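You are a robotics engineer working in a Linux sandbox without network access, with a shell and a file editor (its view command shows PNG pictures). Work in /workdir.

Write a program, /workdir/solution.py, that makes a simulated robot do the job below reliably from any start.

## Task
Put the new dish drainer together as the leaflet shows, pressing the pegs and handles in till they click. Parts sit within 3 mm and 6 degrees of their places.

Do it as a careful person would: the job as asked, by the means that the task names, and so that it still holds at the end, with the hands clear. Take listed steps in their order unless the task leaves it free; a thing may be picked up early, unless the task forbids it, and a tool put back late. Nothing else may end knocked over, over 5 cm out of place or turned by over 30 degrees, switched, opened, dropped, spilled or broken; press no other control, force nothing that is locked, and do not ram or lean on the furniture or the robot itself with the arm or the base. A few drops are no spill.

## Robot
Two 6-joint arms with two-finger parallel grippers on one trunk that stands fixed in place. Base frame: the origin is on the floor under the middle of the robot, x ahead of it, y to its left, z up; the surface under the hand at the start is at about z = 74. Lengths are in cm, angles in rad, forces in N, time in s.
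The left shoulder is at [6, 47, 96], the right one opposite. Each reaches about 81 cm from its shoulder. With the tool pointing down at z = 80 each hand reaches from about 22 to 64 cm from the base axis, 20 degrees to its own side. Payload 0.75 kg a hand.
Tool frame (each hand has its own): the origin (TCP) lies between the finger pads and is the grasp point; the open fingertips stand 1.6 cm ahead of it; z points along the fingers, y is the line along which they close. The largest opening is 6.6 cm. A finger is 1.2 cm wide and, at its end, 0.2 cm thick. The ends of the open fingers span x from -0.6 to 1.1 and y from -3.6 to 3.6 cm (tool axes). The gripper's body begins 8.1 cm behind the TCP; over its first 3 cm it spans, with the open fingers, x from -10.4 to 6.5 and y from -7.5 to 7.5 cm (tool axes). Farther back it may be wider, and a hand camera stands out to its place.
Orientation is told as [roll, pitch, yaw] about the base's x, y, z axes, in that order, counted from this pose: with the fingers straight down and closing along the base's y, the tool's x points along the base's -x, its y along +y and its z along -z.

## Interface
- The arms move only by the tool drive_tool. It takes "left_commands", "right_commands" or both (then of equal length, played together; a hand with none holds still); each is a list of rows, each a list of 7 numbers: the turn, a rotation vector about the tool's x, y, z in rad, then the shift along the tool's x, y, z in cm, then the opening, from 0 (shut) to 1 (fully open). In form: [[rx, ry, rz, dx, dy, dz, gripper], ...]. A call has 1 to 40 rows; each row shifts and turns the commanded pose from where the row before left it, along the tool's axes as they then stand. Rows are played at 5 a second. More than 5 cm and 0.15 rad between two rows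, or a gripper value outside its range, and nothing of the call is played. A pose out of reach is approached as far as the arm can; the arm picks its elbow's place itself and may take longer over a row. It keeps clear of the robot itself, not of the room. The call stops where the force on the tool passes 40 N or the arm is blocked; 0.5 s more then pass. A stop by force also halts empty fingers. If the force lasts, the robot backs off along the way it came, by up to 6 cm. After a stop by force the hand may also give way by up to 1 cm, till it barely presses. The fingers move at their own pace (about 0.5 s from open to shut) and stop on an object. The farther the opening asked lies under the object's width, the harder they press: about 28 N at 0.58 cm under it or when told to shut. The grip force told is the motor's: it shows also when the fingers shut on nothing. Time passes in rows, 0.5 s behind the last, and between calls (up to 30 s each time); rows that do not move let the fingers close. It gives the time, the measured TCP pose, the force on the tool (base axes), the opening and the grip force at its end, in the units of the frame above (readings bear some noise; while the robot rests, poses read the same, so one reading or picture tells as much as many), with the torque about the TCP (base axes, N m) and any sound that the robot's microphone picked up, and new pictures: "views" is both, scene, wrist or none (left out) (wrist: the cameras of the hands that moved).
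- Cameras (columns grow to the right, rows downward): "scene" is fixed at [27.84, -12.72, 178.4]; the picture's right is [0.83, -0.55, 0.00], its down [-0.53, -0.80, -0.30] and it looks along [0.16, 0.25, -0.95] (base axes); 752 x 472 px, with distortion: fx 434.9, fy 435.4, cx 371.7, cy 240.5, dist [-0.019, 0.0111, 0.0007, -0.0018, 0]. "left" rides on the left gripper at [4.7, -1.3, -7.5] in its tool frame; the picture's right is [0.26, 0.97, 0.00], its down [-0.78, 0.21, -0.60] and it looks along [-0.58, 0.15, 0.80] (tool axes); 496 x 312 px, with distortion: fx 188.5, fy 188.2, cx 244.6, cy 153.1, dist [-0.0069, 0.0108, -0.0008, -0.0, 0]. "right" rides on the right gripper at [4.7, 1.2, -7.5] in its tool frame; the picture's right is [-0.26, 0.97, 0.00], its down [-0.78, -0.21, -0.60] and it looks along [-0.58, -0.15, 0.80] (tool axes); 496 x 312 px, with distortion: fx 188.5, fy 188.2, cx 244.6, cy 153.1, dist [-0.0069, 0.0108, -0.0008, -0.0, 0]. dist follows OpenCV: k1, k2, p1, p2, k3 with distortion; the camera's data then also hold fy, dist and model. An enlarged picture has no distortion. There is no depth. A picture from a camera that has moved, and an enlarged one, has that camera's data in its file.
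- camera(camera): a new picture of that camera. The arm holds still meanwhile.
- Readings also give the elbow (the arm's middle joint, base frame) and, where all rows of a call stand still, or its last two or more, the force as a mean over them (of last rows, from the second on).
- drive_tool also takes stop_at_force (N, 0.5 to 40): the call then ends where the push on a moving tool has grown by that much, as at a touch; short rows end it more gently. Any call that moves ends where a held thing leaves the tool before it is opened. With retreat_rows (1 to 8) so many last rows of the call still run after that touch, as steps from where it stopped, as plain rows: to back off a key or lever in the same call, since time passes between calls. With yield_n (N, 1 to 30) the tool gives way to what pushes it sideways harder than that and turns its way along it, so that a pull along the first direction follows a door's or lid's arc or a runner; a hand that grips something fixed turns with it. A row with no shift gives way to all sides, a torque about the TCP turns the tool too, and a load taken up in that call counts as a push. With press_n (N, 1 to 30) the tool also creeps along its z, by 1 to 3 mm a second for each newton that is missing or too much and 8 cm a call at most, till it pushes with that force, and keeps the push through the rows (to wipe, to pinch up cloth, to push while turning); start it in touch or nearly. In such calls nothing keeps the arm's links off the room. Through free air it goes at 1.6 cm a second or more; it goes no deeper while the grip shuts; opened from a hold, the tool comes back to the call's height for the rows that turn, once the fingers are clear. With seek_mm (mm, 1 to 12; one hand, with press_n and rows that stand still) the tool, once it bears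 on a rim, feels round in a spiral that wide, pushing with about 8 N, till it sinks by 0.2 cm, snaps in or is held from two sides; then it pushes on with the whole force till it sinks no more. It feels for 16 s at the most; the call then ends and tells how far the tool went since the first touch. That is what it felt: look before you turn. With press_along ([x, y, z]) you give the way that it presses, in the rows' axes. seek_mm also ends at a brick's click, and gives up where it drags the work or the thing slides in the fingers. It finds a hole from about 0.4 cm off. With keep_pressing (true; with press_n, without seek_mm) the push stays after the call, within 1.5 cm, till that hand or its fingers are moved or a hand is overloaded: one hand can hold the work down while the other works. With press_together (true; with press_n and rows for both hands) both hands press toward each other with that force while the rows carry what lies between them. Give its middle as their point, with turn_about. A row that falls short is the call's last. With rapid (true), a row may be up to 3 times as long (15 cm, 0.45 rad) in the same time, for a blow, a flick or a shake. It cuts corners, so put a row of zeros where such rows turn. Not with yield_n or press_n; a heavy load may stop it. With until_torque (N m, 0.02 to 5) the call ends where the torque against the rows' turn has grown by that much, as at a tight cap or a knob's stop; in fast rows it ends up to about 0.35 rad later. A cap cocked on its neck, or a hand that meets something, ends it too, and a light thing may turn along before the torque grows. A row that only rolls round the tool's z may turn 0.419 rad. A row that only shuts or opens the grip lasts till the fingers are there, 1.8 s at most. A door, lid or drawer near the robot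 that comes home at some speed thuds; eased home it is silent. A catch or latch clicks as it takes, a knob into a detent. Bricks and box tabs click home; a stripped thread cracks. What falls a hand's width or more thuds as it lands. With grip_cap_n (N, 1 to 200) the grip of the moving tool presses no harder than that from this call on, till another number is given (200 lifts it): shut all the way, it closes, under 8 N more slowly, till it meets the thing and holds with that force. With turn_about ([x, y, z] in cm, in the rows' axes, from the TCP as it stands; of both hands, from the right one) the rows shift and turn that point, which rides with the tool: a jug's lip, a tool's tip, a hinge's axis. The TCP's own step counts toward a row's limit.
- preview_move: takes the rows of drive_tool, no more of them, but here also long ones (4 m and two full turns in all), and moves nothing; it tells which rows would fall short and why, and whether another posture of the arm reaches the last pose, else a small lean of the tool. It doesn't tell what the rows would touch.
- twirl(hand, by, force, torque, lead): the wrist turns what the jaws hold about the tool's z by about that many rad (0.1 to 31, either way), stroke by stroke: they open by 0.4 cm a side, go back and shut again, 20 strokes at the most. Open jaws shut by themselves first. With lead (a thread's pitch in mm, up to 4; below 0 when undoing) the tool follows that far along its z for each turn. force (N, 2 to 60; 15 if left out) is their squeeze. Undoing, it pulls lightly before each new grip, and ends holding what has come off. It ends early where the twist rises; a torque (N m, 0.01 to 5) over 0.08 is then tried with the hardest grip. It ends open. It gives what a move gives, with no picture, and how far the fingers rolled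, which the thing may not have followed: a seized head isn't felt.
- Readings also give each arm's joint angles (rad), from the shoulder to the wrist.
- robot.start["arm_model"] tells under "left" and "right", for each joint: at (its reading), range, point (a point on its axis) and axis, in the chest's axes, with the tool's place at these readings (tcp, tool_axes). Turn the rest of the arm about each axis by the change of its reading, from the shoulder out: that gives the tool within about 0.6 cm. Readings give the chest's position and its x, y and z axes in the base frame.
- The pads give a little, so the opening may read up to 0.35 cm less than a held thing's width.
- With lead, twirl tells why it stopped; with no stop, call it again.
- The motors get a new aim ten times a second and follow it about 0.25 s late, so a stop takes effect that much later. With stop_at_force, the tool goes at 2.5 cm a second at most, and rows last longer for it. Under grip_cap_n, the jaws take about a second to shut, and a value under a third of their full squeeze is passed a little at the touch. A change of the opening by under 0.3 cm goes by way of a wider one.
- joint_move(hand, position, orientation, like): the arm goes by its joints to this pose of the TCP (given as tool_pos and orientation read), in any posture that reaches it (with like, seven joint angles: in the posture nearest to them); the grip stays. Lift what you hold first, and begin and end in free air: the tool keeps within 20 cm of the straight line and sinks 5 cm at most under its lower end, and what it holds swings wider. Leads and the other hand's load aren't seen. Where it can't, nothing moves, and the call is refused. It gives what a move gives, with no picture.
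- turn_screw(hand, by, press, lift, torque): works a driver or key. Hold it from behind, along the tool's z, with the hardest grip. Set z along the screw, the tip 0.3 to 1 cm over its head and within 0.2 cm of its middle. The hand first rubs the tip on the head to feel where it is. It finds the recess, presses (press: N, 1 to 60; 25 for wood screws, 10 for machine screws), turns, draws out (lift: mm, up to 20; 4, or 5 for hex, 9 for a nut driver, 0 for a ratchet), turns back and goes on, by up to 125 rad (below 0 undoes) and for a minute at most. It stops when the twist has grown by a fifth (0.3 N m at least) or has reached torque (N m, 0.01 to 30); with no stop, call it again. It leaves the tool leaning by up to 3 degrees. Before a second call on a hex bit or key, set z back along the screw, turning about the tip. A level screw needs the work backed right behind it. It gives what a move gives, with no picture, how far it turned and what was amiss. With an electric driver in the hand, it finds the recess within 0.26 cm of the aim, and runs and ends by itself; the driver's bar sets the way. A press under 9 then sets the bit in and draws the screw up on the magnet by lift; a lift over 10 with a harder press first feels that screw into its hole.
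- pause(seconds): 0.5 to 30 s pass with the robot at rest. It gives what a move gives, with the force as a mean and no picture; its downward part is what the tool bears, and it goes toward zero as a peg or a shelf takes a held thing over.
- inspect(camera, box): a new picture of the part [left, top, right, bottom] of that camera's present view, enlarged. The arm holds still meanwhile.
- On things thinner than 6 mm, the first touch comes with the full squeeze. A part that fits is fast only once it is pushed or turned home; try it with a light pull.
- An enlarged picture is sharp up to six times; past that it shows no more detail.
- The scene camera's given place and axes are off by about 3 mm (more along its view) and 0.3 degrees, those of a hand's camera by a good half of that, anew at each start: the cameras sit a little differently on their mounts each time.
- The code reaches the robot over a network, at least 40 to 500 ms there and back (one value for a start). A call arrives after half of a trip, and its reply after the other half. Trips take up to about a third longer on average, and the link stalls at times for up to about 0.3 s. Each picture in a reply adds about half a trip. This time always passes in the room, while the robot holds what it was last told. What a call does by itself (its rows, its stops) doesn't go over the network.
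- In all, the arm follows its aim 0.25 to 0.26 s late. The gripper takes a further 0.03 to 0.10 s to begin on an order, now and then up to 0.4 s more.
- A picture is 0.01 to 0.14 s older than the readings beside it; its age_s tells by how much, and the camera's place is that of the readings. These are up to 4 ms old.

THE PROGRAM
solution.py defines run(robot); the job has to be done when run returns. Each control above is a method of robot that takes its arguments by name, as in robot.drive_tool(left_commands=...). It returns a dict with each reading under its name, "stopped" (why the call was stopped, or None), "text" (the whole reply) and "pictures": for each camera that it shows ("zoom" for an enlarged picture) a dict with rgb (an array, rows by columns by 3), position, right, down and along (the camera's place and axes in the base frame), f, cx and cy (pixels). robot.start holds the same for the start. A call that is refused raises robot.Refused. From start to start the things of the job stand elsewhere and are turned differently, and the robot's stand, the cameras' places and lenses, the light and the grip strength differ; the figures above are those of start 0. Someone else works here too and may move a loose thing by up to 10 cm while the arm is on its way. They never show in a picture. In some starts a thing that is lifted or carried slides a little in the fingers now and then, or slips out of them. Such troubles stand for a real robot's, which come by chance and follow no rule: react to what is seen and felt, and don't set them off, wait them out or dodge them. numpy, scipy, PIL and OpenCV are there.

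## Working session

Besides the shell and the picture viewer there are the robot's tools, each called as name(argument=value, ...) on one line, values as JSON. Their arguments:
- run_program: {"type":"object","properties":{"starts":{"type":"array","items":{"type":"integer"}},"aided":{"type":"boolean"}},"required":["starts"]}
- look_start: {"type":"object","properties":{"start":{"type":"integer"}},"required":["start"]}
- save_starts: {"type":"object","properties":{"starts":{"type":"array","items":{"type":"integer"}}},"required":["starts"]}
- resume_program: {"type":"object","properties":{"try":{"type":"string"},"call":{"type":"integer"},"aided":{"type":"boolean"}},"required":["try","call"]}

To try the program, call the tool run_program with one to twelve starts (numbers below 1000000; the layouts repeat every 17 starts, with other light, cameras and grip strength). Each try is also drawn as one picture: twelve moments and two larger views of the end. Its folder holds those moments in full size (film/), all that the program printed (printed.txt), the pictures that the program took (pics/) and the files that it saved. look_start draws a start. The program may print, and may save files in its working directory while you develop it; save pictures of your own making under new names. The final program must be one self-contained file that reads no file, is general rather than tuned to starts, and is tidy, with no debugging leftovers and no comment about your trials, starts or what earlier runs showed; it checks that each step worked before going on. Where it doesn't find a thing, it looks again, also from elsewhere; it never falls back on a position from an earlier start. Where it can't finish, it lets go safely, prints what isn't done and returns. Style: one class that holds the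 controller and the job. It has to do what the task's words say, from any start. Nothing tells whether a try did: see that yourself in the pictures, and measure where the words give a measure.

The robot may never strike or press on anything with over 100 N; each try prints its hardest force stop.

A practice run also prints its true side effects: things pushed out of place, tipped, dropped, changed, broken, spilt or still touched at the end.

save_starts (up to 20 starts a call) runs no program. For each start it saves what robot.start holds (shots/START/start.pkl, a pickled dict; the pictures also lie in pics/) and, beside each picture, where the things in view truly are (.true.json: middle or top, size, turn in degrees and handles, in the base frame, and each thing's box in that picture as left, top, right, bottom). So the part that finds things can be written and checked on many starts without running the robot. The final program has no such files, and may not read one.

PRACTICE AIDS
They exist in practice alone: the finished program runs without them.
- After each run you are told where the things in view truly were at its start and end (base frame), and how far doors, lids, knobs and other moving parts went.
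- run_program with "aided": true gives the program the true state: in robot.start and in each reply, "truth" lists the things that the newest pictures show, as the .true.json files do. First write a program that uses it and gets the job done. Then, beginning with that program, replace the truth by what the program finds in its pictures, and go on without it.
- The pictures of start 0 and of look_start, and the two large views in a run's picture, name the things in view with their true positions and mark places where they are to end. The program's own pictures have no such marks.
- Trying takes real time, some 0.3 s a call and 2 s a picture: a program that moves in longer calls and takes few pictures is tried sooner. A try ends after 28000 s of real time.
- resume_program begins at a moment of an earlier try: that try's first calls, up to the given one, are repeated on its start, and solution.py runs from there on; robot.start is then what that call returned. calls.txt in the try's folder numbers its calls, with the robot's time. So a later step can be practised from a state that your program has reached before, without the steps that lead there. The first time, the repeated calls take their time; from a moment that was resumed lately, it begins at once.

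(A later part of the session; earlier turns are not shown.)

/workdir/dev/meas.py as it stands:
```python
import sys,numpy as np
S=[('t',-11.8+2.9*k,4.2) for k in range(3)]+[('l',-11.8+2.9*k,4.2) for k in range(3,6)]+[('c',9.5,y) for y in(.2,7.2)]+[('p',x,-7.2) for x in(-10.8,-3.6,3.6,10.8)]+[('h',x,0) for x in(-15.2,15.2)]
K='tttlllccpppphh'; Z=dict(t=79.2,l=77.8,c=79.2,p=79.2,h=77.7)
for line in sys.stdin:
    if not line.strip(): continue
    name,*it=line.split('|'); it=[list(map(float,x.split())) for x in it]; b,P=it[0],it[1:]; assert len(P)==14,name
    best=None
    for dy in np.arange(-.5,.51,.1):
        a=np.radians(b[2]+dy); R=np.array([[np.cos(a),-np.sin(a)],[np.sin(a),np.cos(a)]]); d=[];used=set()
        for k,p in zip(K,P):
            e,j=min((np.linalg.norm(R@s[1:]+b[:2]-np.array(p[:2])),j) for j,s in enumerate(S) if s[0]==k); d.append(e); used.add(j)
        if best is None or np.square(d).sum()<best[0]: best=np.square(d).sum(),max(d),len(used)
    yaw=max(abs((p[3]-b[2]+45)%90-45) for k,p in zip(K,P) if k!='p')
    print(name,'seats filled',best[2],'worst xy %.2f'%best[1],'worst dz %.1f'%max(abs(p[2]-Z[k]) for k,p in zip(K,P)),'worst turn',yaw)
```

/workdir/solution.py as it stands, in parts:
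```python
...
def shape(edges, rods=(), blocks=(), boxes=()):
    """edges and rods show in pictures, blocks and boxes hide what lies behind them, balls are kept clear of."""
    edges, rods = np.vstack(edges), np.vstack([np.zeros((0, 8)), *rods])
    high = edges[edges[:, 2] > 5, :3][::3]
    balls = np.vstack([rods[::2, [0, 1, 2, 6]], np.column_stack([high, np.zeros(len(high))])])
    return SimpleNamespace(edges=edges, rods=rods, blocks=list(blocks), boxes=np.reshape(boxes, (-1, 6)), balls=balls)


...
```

run_program(starts=[136,137,138,139,140,141,142,143,144,145,146,147])

```text
start 136: the program ran to its end; ended at 1041 s after 499 calls; force stops 0; side effects: none; picture: runs/041_start136/film.png
truly, at the start (base frame, cm): drainer base middle [57.1, 14.8, 75.2], turned 93.0 degrees; tall plate hoop middle [60.8, 52.8, 79.1], turned -89.0 degrees; tall plate hoop middle [46.9, 45.7, 79.1], turned -89.0 degrees; tall plate hoop middle [60.9, 38.8, 79.1], turned -89.0 degrees; low plate hoop middle [46.8, 52.7, 77.7], turned -89.0 degrees; low plate hoop middle [60.9, 45.8, 77.7], turned -89.0 degrees; low plate hoop middle [46.9, 38.7, 77.7], turned -89.0 degrees; cutlery cup middle [34.6, 0.5, 78.7], turned -128.0 degrees; cutlery cup middle [33.0, 15.2, 78.7], turned -95.0 degrees; tumbler peg middle [39.9, -11.8, 79.1], turned 94.0 degrees; tumbler peg middle [40.2, -16.8, 79.1], turned 94.0 degrees; tumbler peg middle [40.5, -21.8, 79.1], turned 94.0 degrees; tumbler peg middle [40.9, -26.8, 79.1], turned 94.0 degrees; drainer handle middle [57.0, -20.2, 77.6], turned -86.0 degrees; drainer handle middle [57.3, -26.2, 77.6], turned -86.0 degrees; hoop packing tray middle [53.9, 45.7, 74.8], turned -89.0 degrees
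truly, at the end (base frame, cm): drainer base middle [44.1, 8.2, 75.2], turned -2.0 degrees; tall plate hoop middle [35.3, 12.7, 79.2], turned 178.0 degrees; tall plate hoop middle [32.4, 12.8, 79.2], turned 178.0 degrees; tall plate hoop middle [38.2, 12.6, 79.2], turned 178.0 degrees; low plate hoop middle [44.0, 12.4, 77.8], turned 178.0 degrees; low plate hoop middle [41.1, 12.5, 77.8], turned 178.0 degrees; low plate hoop middle [46.9, 12.3, 77.8], turned 178.0 degrees; cutlery cup middle [53.5, 8.1, 79.2], turned 88.0 degrees; cutlery cup middle [53.8, 15.0, 79.2], turned 178.0 degrees; tumbler peg middle [40.2, 1.0, 79.2], turned 148.0 degrees; tumbler peg middle [33.0, 1.2, 79.2], turned 149.0 degrees; tumbler peg middle [47.5, 0.9, 79.2], turned -122.0 degrees; tumbler peg middle [54.7, 0.6, 79.2], turned -152.0 degrees; drainer handle middle [28.9, 8.7, 77.7], turned -2.0 degrees; drainer handle middle [59.3, 7.7, 77.7], turned -1.0 degrees
The drainer is put together.

start 137: the program ran to its end; ended at 828 s after 447 calls; force stops 0; side effects: none; picture: runs/041_start137/film.png
truly, at the start (base frame, cm): drainer base middle [53.2, 4.8, 75.2], turned 178.0 degrees; tall plate hoop middle [64.2, 38.8, 79.1], turned -86.0 degrees; tall plate hoop middle [50.7, 30.9, 79.1], turned -86.0 degrees; tall plate hoop middle [65.2, 24.9, 79.1], turned -86.0 degrees; low plate hoop middle [50.2, 37.8, 77.7], turned -86.0 degrees; low plate hoop middle [64.7, 31.9, 77.7], turned -86.0 degrees; low plate hoop middle [51.2, 23.9, 77.7], turned -86.0 degrees; cutlery cup middle [38.5, -26.5, 78.7], turned -86.0 degrees; cutlery cup middle [37.4, -36.1, 78.7], turned 14.0 degrees; tumbler peg middle [47.2, -23.6, 79.1], turned 91.0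 degrees; tumbler peg middle [47.3, -28.6, 79.1], turned 91.0 degrees; tumbler peg middle [47.4, -33.6, 79.1], turned 91.0 degrees; tumbler peg middle [47.4, -38.6, 79.1], turned 91.0 degrees; drainer handle middle [63.8, -32.9, 77.6], turned -89.0 degrees; drainer handle middle [63.9, -38.9, 77.6], turned -89.0 degrees; hoop packing tray middle [57.7, 31.4, 74.8], turned -86.0 degrees
truly, at the end (base frame, cm): drainer base middle [51.2, -2.5, 75.2], turned -13.0 degrees; tall plate hoop middle [43.5, 3.6, 79.2], turned -13.0 degrees; tall plate hoop middle [40.6, 4.2, 79.2], turned -13.0 degrees; tall plate hoop middle [46.3, 3.0, 79.2], turned -13.0 degrees; low plate hoop middle [49.1, 2.3, 77.8], turned -13.0 degrees; low plate hoop middle [54.8, 1.0, 77.8], turned -13.0 degrees; low plate hoop middle [52.0, 1.7, 77.8], turned -13.0 degrees; cutlery cup middle [60.5, -4.4, 79.2], turned 167.0 degrees; cutlery cup middle [62.1, 2.4, 79.2], turned 167.0 degrees; tumbler peg middle [53.0, -10.4, 79.2], turned 107.0 degrees; tumbler peg middle [46.1, -8.7, 79.2], turned 138.0 degrees; tumbler peg middle [39.2, -7.2, 79.2], turned -103.0 degrees; tumbler peg middle [60.1, -11.9, 79.2], turned 167.0 degrees; drainer handle middle [36.4, 0.9, 77.7], turned -13.0 degrees; drainer handle middle [66.1, -5.9, 77.7], turned 167.0 degrees
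The drainer is put together.

start 138: the program ran to its end; ended at 878 s after 503 calls; force stops 0; side effects: none; picture: runs/041_start138/film.png
truly, at the start (base frame, cm): drainer base middle [52.5, 14.1, 75.2], turned -88.0 degrees; tall plate hoop middle [60.0, 55.0, 79.1], turned -88.0 degrees; tall plate hoop middle [46.3, 47.5, 79.1], turned -88.0 degrees; tall plate hoop middle [60.6, 41.0, 79.1], turned -88.0 degrees; low plate hoop middle [46.1, 54.5, 77.7], turned -88.0 degrees; low plate hoop middle [60.3, 48.0, 77.7], turned -88.0 degrees; low plate hoop middle [46.6, 40.5, 77.7], turned -88.0 degrees; cutlery cup middle [58.1, -12.7, 79.1], turned -60.0 degrees; cutlery cup middle [34.1, 2.3, 78.7], turned -104.0 degrees; tumbler peg middle [40.5, -9.8, 79.1], turned 91.0 degrees; tumbler peg middle [40.5, -14.8, 79.1], turned 91.0 degrees; tumbler peg middle [40.6, -19.8, 79.1], turned 91.0 degrees; tumbler peg middle [40.7, -24.8, 79.1], turned 91.0 degrees; drainer handle middle [57.1, -19.0, 77.6], turned -89.0 degrees; drainer handle middle [57.2, -25.0, 77.6], turned -89.0 degrees; hoop packing tray middle [53.3, 47.7, 74.8], turned -88.0 degrees
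truly, at the end (base frame, cm): drainer base middle [44.2, 8.1, 75.2], turned -11.0 degrees; tall plate hoop middle [33.4, 14.6, 79.2], turned -11.0 degrees; tall plate hoop middle [39.1, 13.4, 79.2], turned -11.0 degrees; tall plate hoop middle [36.2, 14.0, 79.2], turned -11.0 degrees; low plate hoop middle [44.8, 12.3, 77.8], turned -11.0 degrees; low plate hoop middle [47.6, 11.7, 77.8], turned -11.0 degrees; low plate hoop middle [42.0, 12.9, 77.8], turned -11.0 degrees; cutlery cup middle [53.5, 6.5, 79.2], turned 79.0 degrees; cutlery cup middle [54.8, 13.4, 79.2], turned -11.0 degrees; tumbler peg middle [32.1, 3.0, 79.2], turned 138.0 degrees; tumbler peg middle [39.3, 1.7, 79.2], turned 140.0 degrees; tumbler peg middle [46.3, 0.3, 79.2], turned 155.0 degrees; tumbler peg middle [53.4, -1.0, 79.2], turned 49.0 degrees; drainer handle middle [29.3, 11.1, 77.7], turned -12.0 degrees; drainer handle middle [59.1, 5.2, 77.7], turned -11.0 degrees
The drainer is put together.

start 139: the program ran to its end; ended at 963 s after 481 calls; force stops 0; side effects: none; picture: runs/041_start139/film.png
truly, at the start (base frame, cm): drainer base middle [47.3, -3.9, 75.2], turned -89.0 degrees; tall plate hoop middle [54.5, 33.9, 79.1], turned -90.0 degrees; tall plate hoop middle [40.5, 26.9, 79.1], turned -90.0 degrees; tall plate hoop middle [54.5, 19.9, 79.1], turned -90.0 degrees; low plate hoop middle [40.5, 33.9, 77.7], turned -90.0 degrees; low plate hoop middle [54.5, 26.9, 77.7], turned -90.0 degrees; low plate hoop middle [40.5, 19.9, 77.7], turned -90.0 degrees; cutlery cup middle [54.6, -31.5, 79.1], turned -89.0 degrees; cutlery cup middle [30.3, -12.7, 78.7], turned -110.0 degrees; tumbler peg middle [34.6, -31.0, 79.1], turned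 91.0 degrees; tumbler peg middle [34.7, -36.0, 79.1], turned 91.0 degrees; tumbler peg middle [34.9, -41.0, 79.1], turned 91.0 degrees; tumbler peg middle [35.0, -46.0, 79.1], turned 91.0 degrees; drainer handle middle [51.3, -40.1, 77.6], turned -89.0 degrees; drainer handle middle [51.5, -46.1, 77.6], turned -89.0 degrees; peg packing tray middle [45.3, -38.3, 74.8], turned -89.0 degrees
truly, at the end (base frame, cm): drainer base middle [41.2, -4.9, 75.2], turned -44.0 degrees; tall plate hoop middle [37.8, 4.3, 79.2], turned 136.0 degrees; tall plate hoop middle [35.8, 6.3, 79.2], turned -44.0 degrees; tall plate hoop middle [39.9, 2.3, 79.2], turned -44.0 degrees; low plate hoop middle [42.0, 0.2, 77.8], turned -44.0 degrees; low plate hoop middle [46.1, -3.8, 77.8], turned -44.0 degrees; low plate hoop middle [44.1, -1.8, 77.8], turned -44.0 degrees; cutlery cup middle [48.2, -11.4, 79.2], turned -44.0 degrees; cutlery cup middle [53.0, -6.4, 79.2], turned -135.0 degrees; tumbler peg middle [43.9, -17.6, 79.2], turned 46.0 degrees; tumbler peg middle [38.8, -12.5, 79.2], turned 45.0 degrees; tumbler peg middle [33.6, -7.6, 79.2], turned 45.0 degrees; tumbler peg middle [28.5, -2.5, 79.2], turned 46.0 degrees; drainer handle middle [52.1, -15.6, 77.7], turned -44.0 degrees; drainer handle middle [30.4, 5.7, 77.7], turned -45.0 degrees
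The drainer is put together.

start 140: the program ran to its end; ended at 1502 s after 650 calls; force stops 0; side effects: none; picture: runs/041_start140/film.png
truly, at the start (base frame, cm): drainer base middle [56.6, 14.3, 75.2], turned -93.0 degrees; tall plate hoop middle [61.8, 52.1, 79.1], turned -90.0 degrees; tall plate hoop middle [47.8, 45.1, 79.1], turned -90.0 degrees; tall plate hoop middle [61.7, 38.1, 79.1], turned -90.0 degrees; low plate hoop middle [47.8, 52.1, 77.7], turned -90.0 degrees; low plate hoop middle [61.8, 45.1, 77.7], turned -90.0 degrees; low plate hoop middle [47.7, 38.1, 77.7], turned -90.0 degrees; cutlery cup middle [54.8, -34.0, 78.7], turned -57.0 degrees; cutlery cup middle [38.7, 13.3, 78.7], turned -132.0 degrees; tumbler peg middle [45.0, -9.0, 79.1], turned 90.0 degrees; tumbler peg middle [45.0, -14.0, 79.1], turned 90.0 degrees; tumbler peg middle [45.0, -19.0, 79.1], turned 90.0 degrees; tumbler peg middle [45.0, -24.0, 79.1], turned 90.0 degrees; drainer handle middle [61.5, -18.5, 77.6], turned -90.0 degrees; drainer handle middle [61.5, -24.5, 77.6], turned -90.0 degrees; hoop packing tray middle [54.8, 45.1, 74.8], turned -90.0 degrees
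truly, at the end (base frame, cm): drainer base middle [51.0, 7.0, 75.2], turned -17.0 degrees; tall plate hoop middle [43.7, 13.6, 79.2], turned -17.0 degrees; tall plate hoop middle [40.9, 14.5, 79.2], turned -17.0 degrees; tall plate hoop middle [46.4, 12.8, 79.2], turned -17.0 degrees; low plate hoop middle [52.0, 11.1, 77.8], turned -17.0 degrees; low plate hoop middle [49.2, 11.9, 77.8], turned -17.0 degrees; low plate hoop middle [54.8, 10.3, 77.8], turned -17.0 degrees; cutlery cup middle [62.1, 11.2, 79.2], turned -17.0 degrees; cutlery cup middle [60.1, 4.5, 79.2], turned -17.0 degrees; tumbler peg middle [38.6, 3.2, 79.2], turned 163.0 degrees; tumbler peg middle [45.4, 1.1, 79.2], turned 135.0 degrees; tumbler peg middle [52.3, -0.9, 79.2], turned 74.0 degrees; tumbler peg middle [59.3, -3.0, 79.2], turned 43.0 degrees; drainer handle middle [36.4, 11.4, 77.7], turned -17.0 degrees; drainer handle middle [65.6, 2.7, 77.7], turned -17.0 degrees
the cup is not where it was
the base is not where it was
it cannot be seen how the cup lies in the fingers
The drainer is put together.

start 141: the program ran to its end; ended at 914 s after 482 calls; force stops 0; side effects: none; picture: runs/041_start141/film.png
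truly, at the start (base frame, cm): drainer base middle [51.8, 0.1, 75.2], turned 85.0 degrees; tall plate hoop middle [64.0, 40.1, 79.1], turned -88.0 degrees; tall plate hoop middle [50.3, 32.7, 79.1], turned -88.0 degrees; tall plate hoop middle [64.5, 26.1, 79.1], turned -88.0 degrees; low plate hoop middle [50.0, 39.7, 77.7], turned -88.0 degrees; low plate hoop middle [64.3, 33.1, 77.7], turned -88.0 degrees; low plate hoop middle [50.5, 25.7, 77.7], turned -88.0 degrees; cutlery cup middle [52.4, -29.6, 79.1], turned 19.0 degrees; cutlery cup middle [37.7, -37.4, 78.7], turned -14.0 degrees; tumbler peg middle [46.1, -25.7, 79.1], turned 93.0 degrees; tumbler peg middle [46.4, -30.7, 79.1], turned 93.0 degrees; tumbler peg middle [46.6, -35.7, 79.1], turned 93.0 degrees; tumbler peg middle [46.9, -40.6, 79.1], turned 93.0 degrees; drainer handle middle [63.1, -34.3, 77.6], turned -87.0 degrees; drainer handle middle [63.4, -40.3, 77.6], turned -87.0 degrees; peg packing tray middle [57.0, -32.6, 74.8], turned -87.0 degrees
truly, at the end (base frame, cm): drainer base middle [49.4, -3.4, 75.2], turned -26.0 degrees; tall plate hoop middle [43.3, 4.4, 79.2], turned 154.0 degrees; tall plate hoop middle [40.7, 5.6, 79.2], turned 154.0 degrees; tall plate hoop middle [45.9, 3.1, 79.2], turned 154.0 degrees; low plate hoop middle [51.1, 0.5, 77.8], turned 154.0 degrees; low plate hoop middle [48.5, 1.8, 77.8], turned 154.0 degrees; low plate hoop middle [53.6, -0.8, 77.8], turned 154.0 degrees; cutlery cup middle [57.9, -7.4, 79.2], turned 64.0 degrees; cutlery cup middle [61.1, -1.2, 79.2], turned 64.0 degrees; tumbler peg middle [55.7, -14.7, 79.2], turned 125.0 degrees; tumbler peg middle [49.3, -11.5, 79.2], turned 125.0 degrees; tumbler peg middle [43.0, -8.4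, 79.2], turned -116.0 degrees; tumbler peg middle [36.5, -5.1, 79.2], turned -86.0 degrees; drainer handle middle [35.7, 3.3, 77.7], turned -27.0 degrees; drainer handle middle [63.0, -10.2, 77.7], turned 154.0 degrees
the cup is not where it was
The drainer is put together.

start 142: the program ran to its end; ended at 909 s after 502 calls; force stops 0; side effects: none; picture: runs/041_start142/film.png
truly, at the start (base frame, cm): drainer base middle [52.3, 10.8, 75.2], turned -94.0 degrees; tall plate hoop middle [54.0, 49.2, 79.1], turned -93.0 degrees; tall plate hoop middle [39.6, 43.1, 79.1], turned -93.0 degrees; tall plate hoop middle [53.2, 35.3, 79.1], turned -93.0 degrees; low plate hoop middle [40.0, 50.1, 77.7], turned -93.0 degrees; low plate hoop middle [53.6, 42.2, 77.7], turned -93.0 degrees; low plate hoop middle [39.2, 36.1, 77.7], turned -93.0 degrees; cutlery cup middle [64.6, -20.7, 78.7], turned -37.0 degrees; cutlery cup middle [29.6, -3.1, 78.7], turned 63.0 degrees; tumbler peg middle [35.0, -14.0, 79.1], turned 90.0 degrees; tumbler peg middle [35.0, -19.0, 79.1], turned 90.0 degrees; tumbler peg middle [35.0, -24.0, 79.1], turned 90.0 degrees; tumbler peg middle [35.0, -29.0, 79.1], turned 90.0 degrees; drainer handle middle [51.5, -23.5, 77.6], turned -90.0 degrees; drainer handle middle [51.5, -29.5, 77.6], turned -90.0 degrees; peg packing tray middle [45.5, -21.5, 74.8], turned -90.0 degrees
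truly, at the end (base frame, cm): drainer base middle [41.1, 5.4, 75.2], turned -14.0 degrees; tall plate hoop middle [36.3, 11.0, 79.2], turned -14.0 degrees; tall plate hoop middle [30.7, 12.4, 79.2], turned -14.0 degrees; tall plate hoop middle [33.5, 11.7, 79.2], turned -14.0 degrees; low plate hoop middle [41.9, 9.5, 77.8], turned -14.0 degrees; low plate hoop middle [44.8, 8.8, 77.8], turned -14.0 degrees; low plate hoop middle [39.1, 10.2, 77.8], turned 166.0 degrees; cutlery cup middle [52.0, 10.0, 79.2], turned 76.0 degrees; cutlery cup middle [50.3, 3.2, 79.2], turned 76.0 degrees; tumbler peg middle [28.8, 1.0, 79.2], turned -74.0 degrees; tumbler peg middle [35.8, -0.8, 79.2], turned 136.0 degrees; tumbler peg middle [42.8, -2.5, 79.2], turned 135.0 degrees; tumbler peg middle [49.8, -4.4, 79.2], turned 46.0 degrees; drainer handle middle [55.8, 1.6, 77.7], turned -14.0 degrees; drainer handle middle [26.4, 9.1, 77.7], turned -14.0 degrees
The drainer is put together.

start 143: the program ran to its end; ended at 1107 s after 534 calls; force stops 0; side effects: none; picture: runs/041_start143/film.png
truly, at the start (base frame, cm): drainer base middle [54.2, 14.2, 75.2], turned -89.0 degrees; tall plate hoop middle [59.2, 52.0, 79.1], turned -94.0 degrees; tall plate hoop middle [44.7, 46.0, 79.1], turned -94.0 degrees; tall plate hoop middle [58.2, 38.0, 79.1], turned -94.0 degrees; low plate hoop middle [45.2, 53.0, 77.7], turned -94.0 degrees; low plate hoop middle [58.7, 45.0, 77.7], turned -94.0 degrees; low plate hoop middle [44.2, 39.0, 77.7], turned -94.0 degrees; cutlery cup middle [38.3, -33.6, 78.7], turned 113.0 degrees; cutlery cup middle [35.0, 6.0, 78.7], turned 37.0 degrees; tumbler peg middle [40.0, -9.0, 79.1], turned 90.0 degrees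; tumbler peg middle [40.0, -14.0, 79.1], turned 90.0 degrees; tumbler peg middle [40.0, -19.0, 79.1], turned 90.0 degrees; tumbler peg middle [40.0, -24.0, 79.1], turned 90.0 degrees; drainer handle middle [56.5, -18.5, 77.6], turned -90.0 degrees; drainer handle middle [56.5, -24.5, 77.6], turned -90.0 degrees; hoop packing tray middle [51.7, 45.5, 74.8], turned -94.0 degrees
truly, at the end (base frame, cm): drainer base middle [44.3, 9.6, 75.2], turned -5.0 degrees; tall plate hoop middle [38.6, 14.3, 79.2], turned -5.0 degrees; tall plate hoop middle [32.8, 14.8, 79.2], turned -5.0 degrees; tall plate hoop middle [35.7, 14.5, 79.2], turned -5.0 degrees; low plate hoop middle [44.4, 13.8, 77.8], turned -5.0 degrees; low plate hoop middle [47.3, 13.6, 77.8], turned -5.0 degrees; low plate hoop middle [41.5, 14.0, 77.8], turned -5.0 degrees; cutlery cup middle [54.3, 16.0, 79.2], turned -5.0 degrees; cutlery cup middle [53.7, 9.0, 79.2], turned 85.0 degrees; tumbler peg middle [32.9, 3.2, 79.2], turned 145.0 degrees; tumbler peg middle [47.3, 2.2, 79.2], turned 145.0 degrees; tumbler peg middle [40.1, 2.7, 79.2], turned 145.0 degrees; tumbler peg middle [54.6, 1.6, 79.2], turned 54.0 degrees; drainer handle middle [29.1, 10.9, 77.7], turned -5.0 degrees; drainer handle middle [59.4, 8.4, 77.7], turned -5.0 degrees
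the base is not where it was
the pegs' tray is not where it was
The drainer is put together.

start 144: the program ran to its end; ended at 907 s after 465 calls; force stops 0; side effects: none; picture: runs/041_start144/film.png
truly, at the start (base frame, cm): drainer base middle [48.6, 10.2, 75.2], turned 157.0 degrees; tall plate hoop middle [57.7, 48.3, 79.1], turned -88.0 degrees; tall plate hoop middle [43.9, 40.9, 79.1], turned -88.0 degrees; tall plate hoop middle [58.1, 34.3, 79.1], turned -88.0 degrees; low plate hoop middle [43.7, 47.9, 77.7], turned -88.0 degrees; low plate hoop middle [57.9, 41.3, 77.7], turned -88.0 degrees; low plate hoop middle [44.1, 33.9, 77.7], turned -88.0 degrees; cutlery cup middle [47.0, -24.5, 79.1], turned 180.0 degrees; cutlery cup middle [53.0, -39.2, 78.7], turned -65.0 degrees; tumbler peg middle [40.0, -14.0, 79.1], turned 90.0 degrees; tumbler peg middle [40.0, -19.0, 79.1], turned 90.0 degrees; tumbler peg middle [40.0, -24.0, 79.1], turned 90.0 degrees; drainer handle middle [56.5, -23.5, 77.6], turned -90.0 degrees; drainer handle middle [56.5, -29.5, 77.6], turned -90.0 degrees; hoop packing tray middle [50.9, 41.1, 74.8], turned -88.0 degrees; peg packing tray middle [50.5, -21.5, 74.8], turned -90.0 degrees
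truly, at the end (base frame, cm): drainer base middle [44.1, 4.1, 75.2], turned -11.0 degrees; tall plate hoop middle [36.1, 9.9, 79.2], turned -11.0 degrees; tall plate hoop middle [33.3, 10.5, 79.2], turned -11.0 degrees; tall plate hoop middle [39.0, 9.4, 79.2], turned -11.0 degrees; low plate hoop middle [44.7, 8.3, 77.8], turned -11.0 degrees; low plate hoop middle [47.5, 7.7, 77.8], turned -11.0 degrees; low plate hoop middle [41.9, 8.9, 77.8], turned 169.0 degrees; cutlery cup middle [53.4, 2.5, 79.2], turned -101.0 degrees; cutlery cup middle [54.7, 9.4, 79.2], turned 79.0 degrees; tumbler peg middle [32.1, -0.9, 79.2], turned 19.0 degrees; tumbler peg middle [39.1, -2.3, 79.2], turned 140.0 degrees; tumbler peg middle [46.2, -3.7, 79.2], turned 139.0 degrees; tumbler peg middle [53.2, -5.1, 79.2], turned 78.0 degrees; drainer handle middle [29.2, 7.0, 77.7], turned -11.0 degrees; drainer handle middle [59.0, 1.2, 77.7], turned -11.0 degrees
The drainer is put together.

start 145: the program ran to its end; ended at 877 s after 459 calls; force stops 0; side effects: none; picture: runs/041_start145/film.png
truly, at the start (base frame, cm): drainer base middle [48.3, 4.6, 75.2], turned -86.0 degrees; tall plate hoop middle [55.1, 44.0, 79.1], turned -95.0 degrees; tall plate hoop middle [40.6, 38.1, 79.1], turned -95.0 degrees; tall plate hoop middle [54.0, 30.0, 79.1], turned -95.0 degrees; low plate hoop middle [41.2, 45.1, 77.7], turned -95.0 degrees; low plate hoop middle [54.6, 37.0, 77.7], turned -95.0 degrees; low plate hoop middle [40.0, 31.2, 77.7], turned -95.0 degrees; cutlery cup middle [29.9, -5.2, 78.7], turned 101.0 degrees; cutlery cup middle [39.7, -44.3, 78.7], turned 19.0 degrees; tumbler peg middle [35.0, -19.0, 79.1], turned 90.0 degrees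; tumbler peg middle [35.0, -24.0, 79.1], turned 90.0 degrees; tumbler peg middle [35.0, -29.0, 79.1], turned 90.0 degrees; tumbler peg middle [35.0, -34.0, 79.1], turned 90.0 degrees; drainer handle middle [51.5, -28.5, 77.6], turned -90.0 degrees; drainer handle middle [51.5, -34.5, 77.6], turned -90.0 degrees; peg packing tray middle [45.5, -26.5, 74.8], turned -90.0 degrees
truly, at the end (base frame, cm): drainer base middle [39.5, 2.3, 75.2], turned -27.0 degrees; tall plate hoop middle [33.4, 10.1, 79.2], turned -27.0 degrees; tall plate hoop middle [30.8, 11.4, 79.2], turned -27.0 degrees; tall plate hoop middle [36.0, 8.8, 79.2], turned -26.0 degrees; low plate hoop middle [41.2, 6.2, 77.8], turned -26.0 degrees; low plate hoop middle [38.6, 7.5, 77.8], turned -27.0 degrees; low plate hoop middle [43.8, 4.9, 77.8], turned 153.0 degrees; cutlery cup middle [48.1, -1.7, 79.2], turned 63.0 degrees; cutlery cup middle [51.2, 4.5, 79.2], turned -26.0 degrees; tumbler peg middle [45.9, -9.0, 79.2], turned 123.0 degrees; tumbler peg middle [39.5, -5.8, 79.2], turned 33.0 degrees; tumbler peg middle [33.0, -2.5, 79.2], turned 63.0 degrees; tumbler peg middle [26.6, 0.7, 79.2], turned 63.0 degrees; drainer handle middle [25.9, 9.1, 77.7], turned -27.0 degrees; drainer handle middle [53.1, -4.5, 77.7], turned -26.0 degrees
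The drainer is put together.

start 146: the program ran to its end; ended at 899 s after 477 calls; force stops 0; side effects: none; picture: runs/041_start146/film.png
truly, at the start (base frame, cm): drainer base middle [55.5, -0.3, 75.2], turned -88.0 degrees; tall plate hoop middle [60.1, 38.9, 79.1], turned -88.0 degrees; tall plate hoop middle [46.4, 31.3, 79.1], turned -88.0 degrees; tall plate hoop middle [60.7, 24.9, 79.1], turned -88.0 degrees; low plate hoop middle [46.1, 38.3, 77.7], turned -88.0 degrees; low plate hoop middle [60.4, 31.9, 77.7], turned -88.0 degrees; low plate hoop middle [46.7, 24.3, 77.7], turned -88.0 degrees; cutlery cup middle [46.9, -36.4, 79.1], turned -11.0 degrees; cutlery cup middle [34.9, -5.4, 78.7], turned 138.0 degrees; tumbler peg middle [41.3, -24.4, 79.1], turned 90.0 degrees; tumbler peg middle [41.4, -29.4, 79.1], turned 90.0 degrees; tumbler peg middle [41.4, -34.4, 79.1], turned 90.0 degrees; tumbler peg middle [41.4, -39.4, 79.1], turned 90.0 degrees; drainer handle middle [57.9, -33.8, 77.6], turned -90.0 degrees; drainer handle middle [57.9, -39.8, 77.6], turned -90.0 degrees; peg packing tray middle [51.9, -31.9, 74.8], turned -90.0 degrees
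truly, at the end (base frame, cm): drainer base middle [46.9, -0.7, 75.2], turned -30.0 degrees; tall plate hoop middle [41.3, 7.5, 79.2], turned -30.0 degrees; tall plate hoop middle [43.8, 6.0, 79.2], turned -30.0 degrees; tall plate hoop middle [38.8, 8.9, 79.2], turned -30.0 degrees; low plate hoop middle [46.4, 4.6, 77.8], turned -30.0 degrees; low plate hoop middle [51.4, 1.6, 77.8], turned -30.0 degrees; low plate hoop middle [48.9, 3.1, 77.8], turned -30.0 degrees; cutlery cup middle [55.2, -5.2, 79.2], turned 60.0 degrees; cutlery cup middle [58.7, 0.8, 79.2], turned 60.0 degrees; tumbler peg middle [33.9, -1.3, 79.2], turned 30.0 degrees; tumbler peg middle [40.1, -5.1, 79.2], turned 30.0 degrees; tumbler peg middle [46.4, -8.7, 79.2], turned 121.0 degrees; tumbler peg middle [52.7, -12.3, 79.2], turned 120.0 degrees; drainer handle middle [60.1, -8.3, 77.7], turned -30.0 degrees; drainer handle middle [33.8, 7.0, 77.7], turned -30.0 degrees
The drainer is put together.

start 147: the program ran to its end; ended at 1342 s after 609 calls; force stops 0; side effects: none; picture: runs/041_start147/film.png
truly, at the start (base frame, cm): drainer base middle [49.1, -4.7, 75.2], turned -86.0 degrees; tall plate hoop middle [54.7, 33.7, 79.1], turned -89.0 degrees; tall plate hoop middle [40.8, 26.5, 79.1], turned -89.0 degrees; tall plate hoop middle [55.0, 19.7, 79.1], turned -89.0 degrees; low plate hoop middle [40.7, 33.5, 77.7], turned -89.0 degrees; low plate hoop middle [54.8, 26.7, 77.7], turned -89.0 degrees; low plate hoop middle [41.0, 19.5, 77.7], turned -89.0 degrees; cutlery cup middle [29.3, -7.4, 78.7], turned 164.0 degrees; cutlery cup middle [50.1, -30.3, 79.1], turned -19.0 degrees; tumbler peg middle [35.0, -29.0, 79.1], turned 90.0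 degrees; tumbler peg middle [35.0, -34.0, 79.1], turned 90.0 degrees; tumbler peg middle [35.0, -39.0, 79.1], turned 90.0 degrees; tumbler peg middle [35.0, -44.0, 79.1], turned 90.0 degrees; drainer handle middle [51.5, -38.5, 77.6], turned -90.0 degrees; drainer handle middle [51.5, -44.5, 77.6], turned -90.0 degrees; peg packing tray middle [45.5, -36.5, 74.8], turned -90.0 degrees
truly, at the end (base frame, cm): drainer base middle [42.3, -4.9, 75.2], turned -40.0 degrees; tall plate hoop middle [40.3, 2.2, 79.2], turned 141.0 degrees; tall plate hoop middle [35.8, 5.8, 79.2], turned 141.0 degrees; tall plate hoop middle [38.1, 4.0, 79.2], turned 141.0 degrees; low plate hoop middle [44.8, -1.5, 77.8], turned 141.0 degrees; low plate hoop middle [42.6, 0.3, 77.8], turned 140.0 degrees; low plate hoop middle [47.1, -3.4, 77.8], turned 141.0 degrees; cutlery cup middle [54.2, -5.3, 79.2], turned 51.0 degrees; cutlery cup middle [49.8, -10.8, 79.2], turned -40.0 degrees; tumbler peg middle [46.1, -17.3, 79.2], turned 51.0 degrees; tumbler peg middle [40.4, -12.8, 79.2], turned 65.0 degrees; tumbler peg middle [34.9, -8.1, 79.2], turned 51.0 degrees; tumbler peg middle [29.4, -3.6, 79.2], turned 51.0 degrees; drainer handle middle [54.0, -14.6, 77.7], turned -39.0 degrees; drainer handle middle [30.6, 4.8, 77.7], turned -40.0 degrees
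the left arm was stopped: stopped in row 18 (left hand): the held thing left the tool; the commanded pose is now the measured one
the tall hoop has slipped out of the fingers
the fallen tall hoop is not where it was seen
The drainer is put together.
```

```bash
cd /workdir; python dev/meas.py <<'E'
136|44.1 8.2 -2|35.3 12.7 79.2 178|32.4 12.8 79.2 178|38.2 12.6 79.2 178|44.0 12.4 77.8 178|41.1 12.5 77.8 178|46.9 12.3 77.8 178|53.5 8.1 79.2 88|53.8 15.0 79.2 178|40.2 1.0 79.2 148|33.0 1.2 79.2 149|47.5 0.9 79.2 -122|54.7 0.6 79.2 -152|28.9 8.7 77.7 -2|59.3 7.7 77.7 -1
137|51.2 -2.5 -13|43.5 3.6 79.2 -13|40.6 4.2 79.2 -13|46.3 3.0 79.2 -13|49.1 2.3 77.8 -13|54.8 1.0 77.8 -13|52.0 1.7 77.8 -13|60.5 -4.4 79.2 167|62.1 2.4 79.2 167|53.0 -10.4 79.2 107|46.1 -8.7 79.2 138|39.2 -7.2 79.2 -103|60.1 -11.9 79.2 167|36.4 0.9 77.7 -13|66.1 -5.9 77.7 167
138|44.2 8.1 -11|33.4 14.6 79.2 -11|39.1 13.4 79.2 -11|36.2 14.0 79.2 -11|44.8 12.3 77.8 -11|47.6 11.7 77.8 -11|42.0 12.9 77.8 -11|53.5 6.5 79.2 79|54.8 13.4 79.2 -11|32.1 3.0 79.2 138|39.3 1.7 79.2 140|46.3 0.3 79.2 155|53.4 -1.0 79.2 49|29.3 11.1 77.7 -12|59.1 5.2 77.7 -11
139|41.2 -4.9 -44|37.8 4.3 79.2 136|35.8 6.3 79.2 -44|39.9 2.3 79.2 -44|42.0 0.2 77.8 -44|46.1 -3.8 77.8 -44|44.1 -1.8 77.8 -44|48.2 -11.4 79.2 -44|53.0 -6.4 79.2 -135|43.9 -17.6 79.2 46|38.8 -12.5 79.2 45|33.6 -7.6 79.2 45|28.5 -2.5 79.2 46|52.1 -15.6 77.7 -44|30.4 5.7 77.7 -45
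140|51.0 7.0 -17|43.7 13.6 79.2 -17|40.9 14.5 79.2 -17|46.4 12.8 79.2 -17|52.0 11.1 77.8 -17|49.2 11.9 77.8 -17|54.8 10.3 77.8 -17|62.1 11.2 79.2 -17|60.1 4.5 79.2 -17|38.6 3.2 79.2 163|45.4 1.1 79.2 135|52.3 -0.9 79.2 74|59.3 -3.0 79.2 43|36.4 11.4 77.7 -17|65.6 2.7 77.7 -17
141|49.4 -3.4 -26|43.3 4.4 79.2 154|40.7 5.6 79.2 154|45.9 3.1 79.2 154|51.1 0.5 77.8 154|48.5 1.8 77.8 154|53.6 -0.8 77.8 154|57.9 -7.4 79.2 64|61.1 -1.2 79.2 64|55.7 -14.7 79.2 125|49.3 -11.5 79.2 125|43.0 -8.4 79.2 -116|36.5 -5.1 79.2 -86|35.7 3.3 77.7 -27|63.0 -10.2 77.7 154
142|41.1 5.4 -14|36.3 11.0 79.2 -14|30.7 12.4 79.2 -14|33.5 11.7 79.2 -14|41.9 9.5 77.8 -14|44.8 8.8 77.8 -14|39.1 10.2 77.8 166|52.0 10.0 79.2 76|50.3 3.2 79.2 76|28.8 1.0 79.2 -74|35.8 -0.8 79.2 136|42.8 -2.5 79.2 135|49.8 -4.4 79.2 46|55.8 1.6 77.7 -14|26.4 9.1 77.7 -14
143|44.3 9.6 -5|38.6 14.3 79.2 -5|32.8 14.8 79.2 -5|35.7 14.5 79.2 -5|44.4 13.8 77.8 -5|47.3 13.6 77.8 -5|41.5 14.0 77.8 -5|54.3 16.0 79.2 -5|53.7 9.0 79.2 85|32.9 3.2 79.2 145|47.3 2.2 79.2 145|40.1 2.7 79.2 145|54.6 1.6 79.2 54|29.1 10.9 77.7 -5|59.4 8.4 77.7 -5
144|44.1 4.1 -11|36.1 9.9 79.2 -11|33.3 10.5 79.2 -11|39.0 9.4 79.2 -11|44.7 8.3 77.8 -11|47.5 7.7 77.8 -11|41.9 8.9 77.8 169|53.4 2.5 79.2 -101|54.7 9.4 79.2 79|32.1 -0.9 79.2 19|39.1 -2.3 79.2 140|46.2 -3.7 79.2 139|53.2 -5.1 79.2 78|29.2 7.0 77.7 -11|59.0 1.2 77.7 -11
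145|39.5 2.3 -27|33.4 10.1 79.2 -27|30.8 11.4 79.2 -27|36.0 8.8 79.2 -26|41.2 6.2 77.8 -26|38.6 7.5 77.8 -27|43.8 4.9 77.8 153|48.1 -1.7 79.2 63|51.2 4.5 79.2 -26|45.9 -9.0 79.2 123|39.5 -5.8 79.2 33|33.0 -2.5 79.2 63|26.6 0.7 79.2 63|25.9 9.1 77.7 -27|53.1 -4.5 77.7 -26
146|46.9 -0.7 -30|41.3 7.5 79.2 -30|43.8 6.0 79.2 -30|38.8 8.9 79.2 -30|46.4 4.6 77.8 -30|51.4 1.6 77.8 -30|48.9 3.1 77.8 -30|55.2 -5.2 79.2 60|58.7 0.8 79.2 60|33.9 -1.3 79.2 30|40.1 -5.1 79.2 30|46.4 -8.7 79.2 121|52.7 -12.3 79.2 120|60.1 -8.3 77.7 -30|33.8 7.0 77.7 -30
147|42.3 -4.9 -40|40.3 2.2 79.2 141|35.8 5.8 79.2 141|38.1 4.0 79.2 141|44.8 -1.5 77.8 141|42.6 0.3 77.8 140|47.1 -3.4 77.8 141|54.2 -5.3 79.2 51|49.8 -10.8 79.2 -40|46.1 -17.3 79.2 51|40.4 -12.8 79.2 65|34.9 -8.1 79.2 51|29.4 -3.6 79.2 51|54.0 -14.6 77.7 -39|30.6 4.8 77.7 -40
E
ls runs/041_start147 runs/041_start147/film; head -c 1200 runs/041_start147/calls.txt; for s in $(seq 136 147); do echo $s $(grep -ci click runs/041_start$s/calls.txt) $(grep -ci thud runs/041_start$s/calls.txt); done
```

```text
136 seats filled 14 worst xy 0.16 worst dz 0.0 worst turn 1.0
137 seats filled 14 worst xy 0.16 worst dz 0.0 worst turn 0.0
138 seats filled 14 worst xy 0.16 worst dz 0.0 worst turn 1.0
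139 seats filled 14 worst xy 0.11 worst dz 0.0 worst turn 1.0
140 seats filled 14 worst xy 0.09 worst dz 0.0 worst turn 0.0
141 seats filled 14 worst xy 0.17 worst dz 0.0 worst turn 1.0
142 seats filled 14 worst xy 0.16 worst dz 0.0 worst turn 0.0
143 seats filled 14 worst xy 0.12 worst dz 0.0 worst turn 0.0
144 seats filled 14 worst xy 0.13 worst dz 0.0 worst turn 0.0
145 seats filled 14 worst xy 0.08 worst dz 0.0 worst turn 1.0
146 seats filled 14 worst xy 0.20 worst dz 0.0 worst turn 0.0
147 seats filled 14 worst xy 0.11 worst dz 0.0 worst turn 1.0
runs/041_start147:
calls.txt
film
film.png
pics
printed.txt
solution.py

runs/041_start147/film:
00_0s.png
01_47s.png
02_92s.png
03_169s.png
04_237s.png
05_328s.png
06_462s.png
07_634s.png
08_827s.png
09_1021s.png
10_1195s.png
11_1342s.png
1 0.3 s inspect
2 0.9 s inspect
3 6.7 s drive_tool
4 12.3 s drive_tool
5 12.7 s inspect
6 16.4 s inspect
7 17.2 s inspect
8 26.9 s drive_tool
9 27.3 s inspect
10 29.9 s drive_tool
11 30.3 s inspect
12 32.8 s drive_tool
13 35.7 s drive_tool
14 37.4 s drive_tool
15 37.8 s inspect
16 41.6 s drive_tool
17 46.5 s drive_tool
18 46.9 s inspect
19 50.2 s drive_tool
20 52.6 s drive_tool
21 54.8 s drive_tool
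22 57.0 s drive_tool
23 58.9 s drive_tool
24 60.5 s drive_tool
25 62.0 s drive_tool
26 63.7 s drive_tool
27 66.7 s drive_tool
28 71.9 s drive_tool
29 72.3 s inspect
30 75.5 s drive_tool
31 76.1 s inspect
32 78.8 s drive_tool
33 81.5 s drive_tool
34 83.3 s drive_tool
35 92.2 s drive_tool
36 101.1 s drive_tool
37 103.1 s drive_tool
38 105.0 s drive_tool
39 106.5 s drive_tool
40 108.2 s drive_tool
41 112.1 s drive_tool
42 120.8 s drive_tool
43 121.1 s inspect
44 123.0 s inspect
45 123.8 s inspect
46 132.8 s drive_tool
47 133.3 s inspect
48 135.5 s drive_tool
49 135.9 s inspect
50 138.5 s drive_tool
51 141.1 s drive_tool
52 142.8 s drive_tool
53 143.1 s inspect
54 146.8 s drive_tool
55 151.3 s drive_tool
56 156.9 s drive_tool
57 157.3 s inspect
58 159.2 s inspect
59 160.0 s inspect
60 160.8 136 0 0
137 0 0
138 0 0
139 0 0
140 0 0
141 0 0
142 0 0
143 0 0
144 0 0
145 0 0
146 0 0
147 0 0
```

View /workdir/runs/041_start147/film.png

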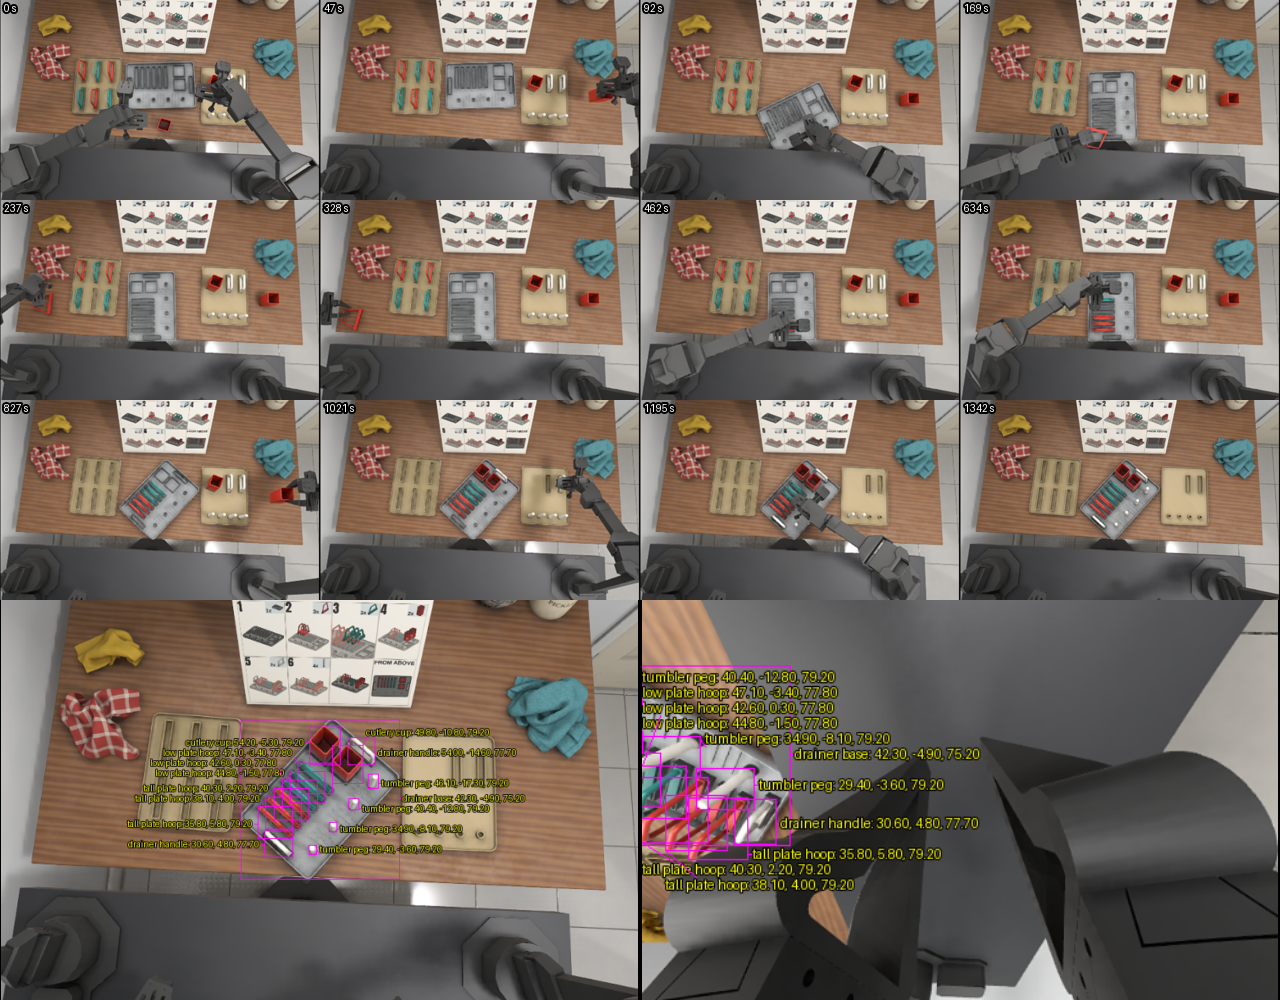

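```bash
cd /workdir; python - <<'E'
import glob,cv2,numpy as np
ims=[]
for s in range(136,148):
    f=sorted(glob.glob(f'runs/041_start{s}/film/11_*'))[0]
    im=cv2.imread(f); h,w=im.shape[:2]
    im=cv2.resize(im[int(h*.1):int(h*.8),int(w*.15):int(w*.85)],(520,326))
    cv2.putText(im,str(s),(5,22),0,.8,(255,255,255),2); ims.append(im)
cv2.imwrite('ends041.png',np.vstack([np.hstack(ims[i:i+3]) for i in range(0,12,3)]))
E
cmp solution.py runs/041_start147/solution.py && echo same; grep -n "open(\|truth\|print(\|imwrite\|pickle" solution.py; grep -n -i "click" solution.py; tail -60 solution.py
```

```text
same
2143:            print(trouble)
2156:        print("Not done: " + "; ".join(undone) if undone else "The drainer is put together.")
763:CLICKING, ARCHES = ("handle", "peg"), ("tall", "low", "handle")
1164:        clicked=False, sure=False,            # whether its catch has taken, and whether it was seen to sit right
1213:        for sound in re.findall("snap|click|pop", reply["text"]):
1214:            parts = [p for p in self.parts if p.kind in CLICKING and p.host in ("base", *SHOULDER) and p.clicked == (sound == "pop")]
1217:                part.clicked, part.sure = not part.clicked, False
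1550:        if part.unseen > 1 and part.usual and not part.clicked:
1584:        if part.clicked:
1690:            if part.kind in ARCHES and not part.clicked:
1692:            if not part.clicked and math.hypot(*here[:2]) > 1.5:
1695:                level = math.inf if part.kind in CLICKING else max(0.8, here[2] - 0.3)
1696:            if part.clicked or here[2] < level or self.one_end_in(part, here):
1718:        """Presses the part down till it clicks or is seen on the socket's floor; tells whether it stands in the socket."""
1719:        clicks, here = part.kind in CLICKING and host == "base", self.offset(part, place)
1721:        for force in (6, 9, 12, 15, 18) if clicks else (4, 6, 8):
1726:            elif not clicks and here[2] > 0.2:
1729:            if not part.clicked and (part.kind != "peg" or force > 9):
1732:                if (not clicks and here[2] < 0.3) or (astray and not self.one_end_in(part, here)):
1734:        if clicks and not part.clicked and here[2] < 0.2:
1740:        part.clicked = True
1745:        part.clicked = part.clicked and score > 0.4 and self.offset(part, E @ place)[2] < 0.3
1750:        return part.clicked or (np.abs(self.offset(part, place)[:3]) < (1.5, 0.4, 0.75)).all()
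1753:        """Sets a part that has clicked upright under a light push; tells whether its catch holds."""
1755:            if part.clicked:
1757:        return part.clicked
1799:                     and (part.clicked or part.kind not in CLICKING))
1859:            high = self.offset(part, place)[2] > 0.35 and not part.clicked
1983:            if other.host == "base" and not other.clicked and math.dist(self.place_of(other)[:2, 3], middle_of(kind, part.at)[:2]) < 7:
        for hand in SHOULDER:
            self.leave_seated(hand)
            self.park(hand)
            self.check_grip(hand)
        for part in self.parts:
            if part.misses > 1:
                self.lose(part)
        self.survey()
        loaded = [(hand, self.held(hand)) for hand in SHOULDER if self.held(hand)]
        if loaded:
            self.deliver(*loaded[0])
        elif self.due_strays():
            self.rescue(min(self.due_strays(), key=lambda part: part.rescues))
        else:
            for part in self.doubtful():
                self.revisit(part)
            if len(self.filled) < len(SEATS):
                self.follow(self.plan())

    def doubtful(self):
        return [part for part in self.parts if part.host == "base" and not part.sure and part.repairs < REPAIRS]

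    def leave_seated(self, hand):
        """Lets go of a part that stands in its socket, for a pull on it could lift the base."""
        part = self.held(hand)
        if part and part.goal is not None and self.stands_in(part, self.dishes["base"] @ part.goal):
            self.let_go(hand, part, "base", part.goal)

    def withdraw(self, hand):
        """Puts down what the hand still holds, and takes the hand clear."""
        self.leave_seated(hand)
        self.check_grip(hand)
        if self.held(hand):
            self.set_down(hand, self.held(hand))
        self.park(hand)

    def attempt(self, step, *arguments):
        """Tells whether the step worked out."""
        try:
            step(*arguments)
            return True
        except (RuntimeError, self.robot.Refused) as trouble:
            print(trouble)
            self.troubles += 1
            return False

    def run(self):
        for hand in SHOULDER:
            self.attempt(self.find_mount, hand)
        while (len(self.filled) < len(SEATS) or self.doubtful()) and self.troubles < 6:
            self.attempt(self.advance)
        for hand in sorted(SHOULDER, key=lambda hand: not self.held(hand)):
            if not self.attempt(self.withdraw, hand):
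                self.attempt(self.withdraw, hand)
        undone = [f"a {NAMES[part.kind]} does not sit in its socket" for part in self.parts if not part.sure]
        print("Not done: " + "; ".join(undone) if undone else "The drainer is put together.")


def run(robot):
    DrainerJob(robot).run()
```

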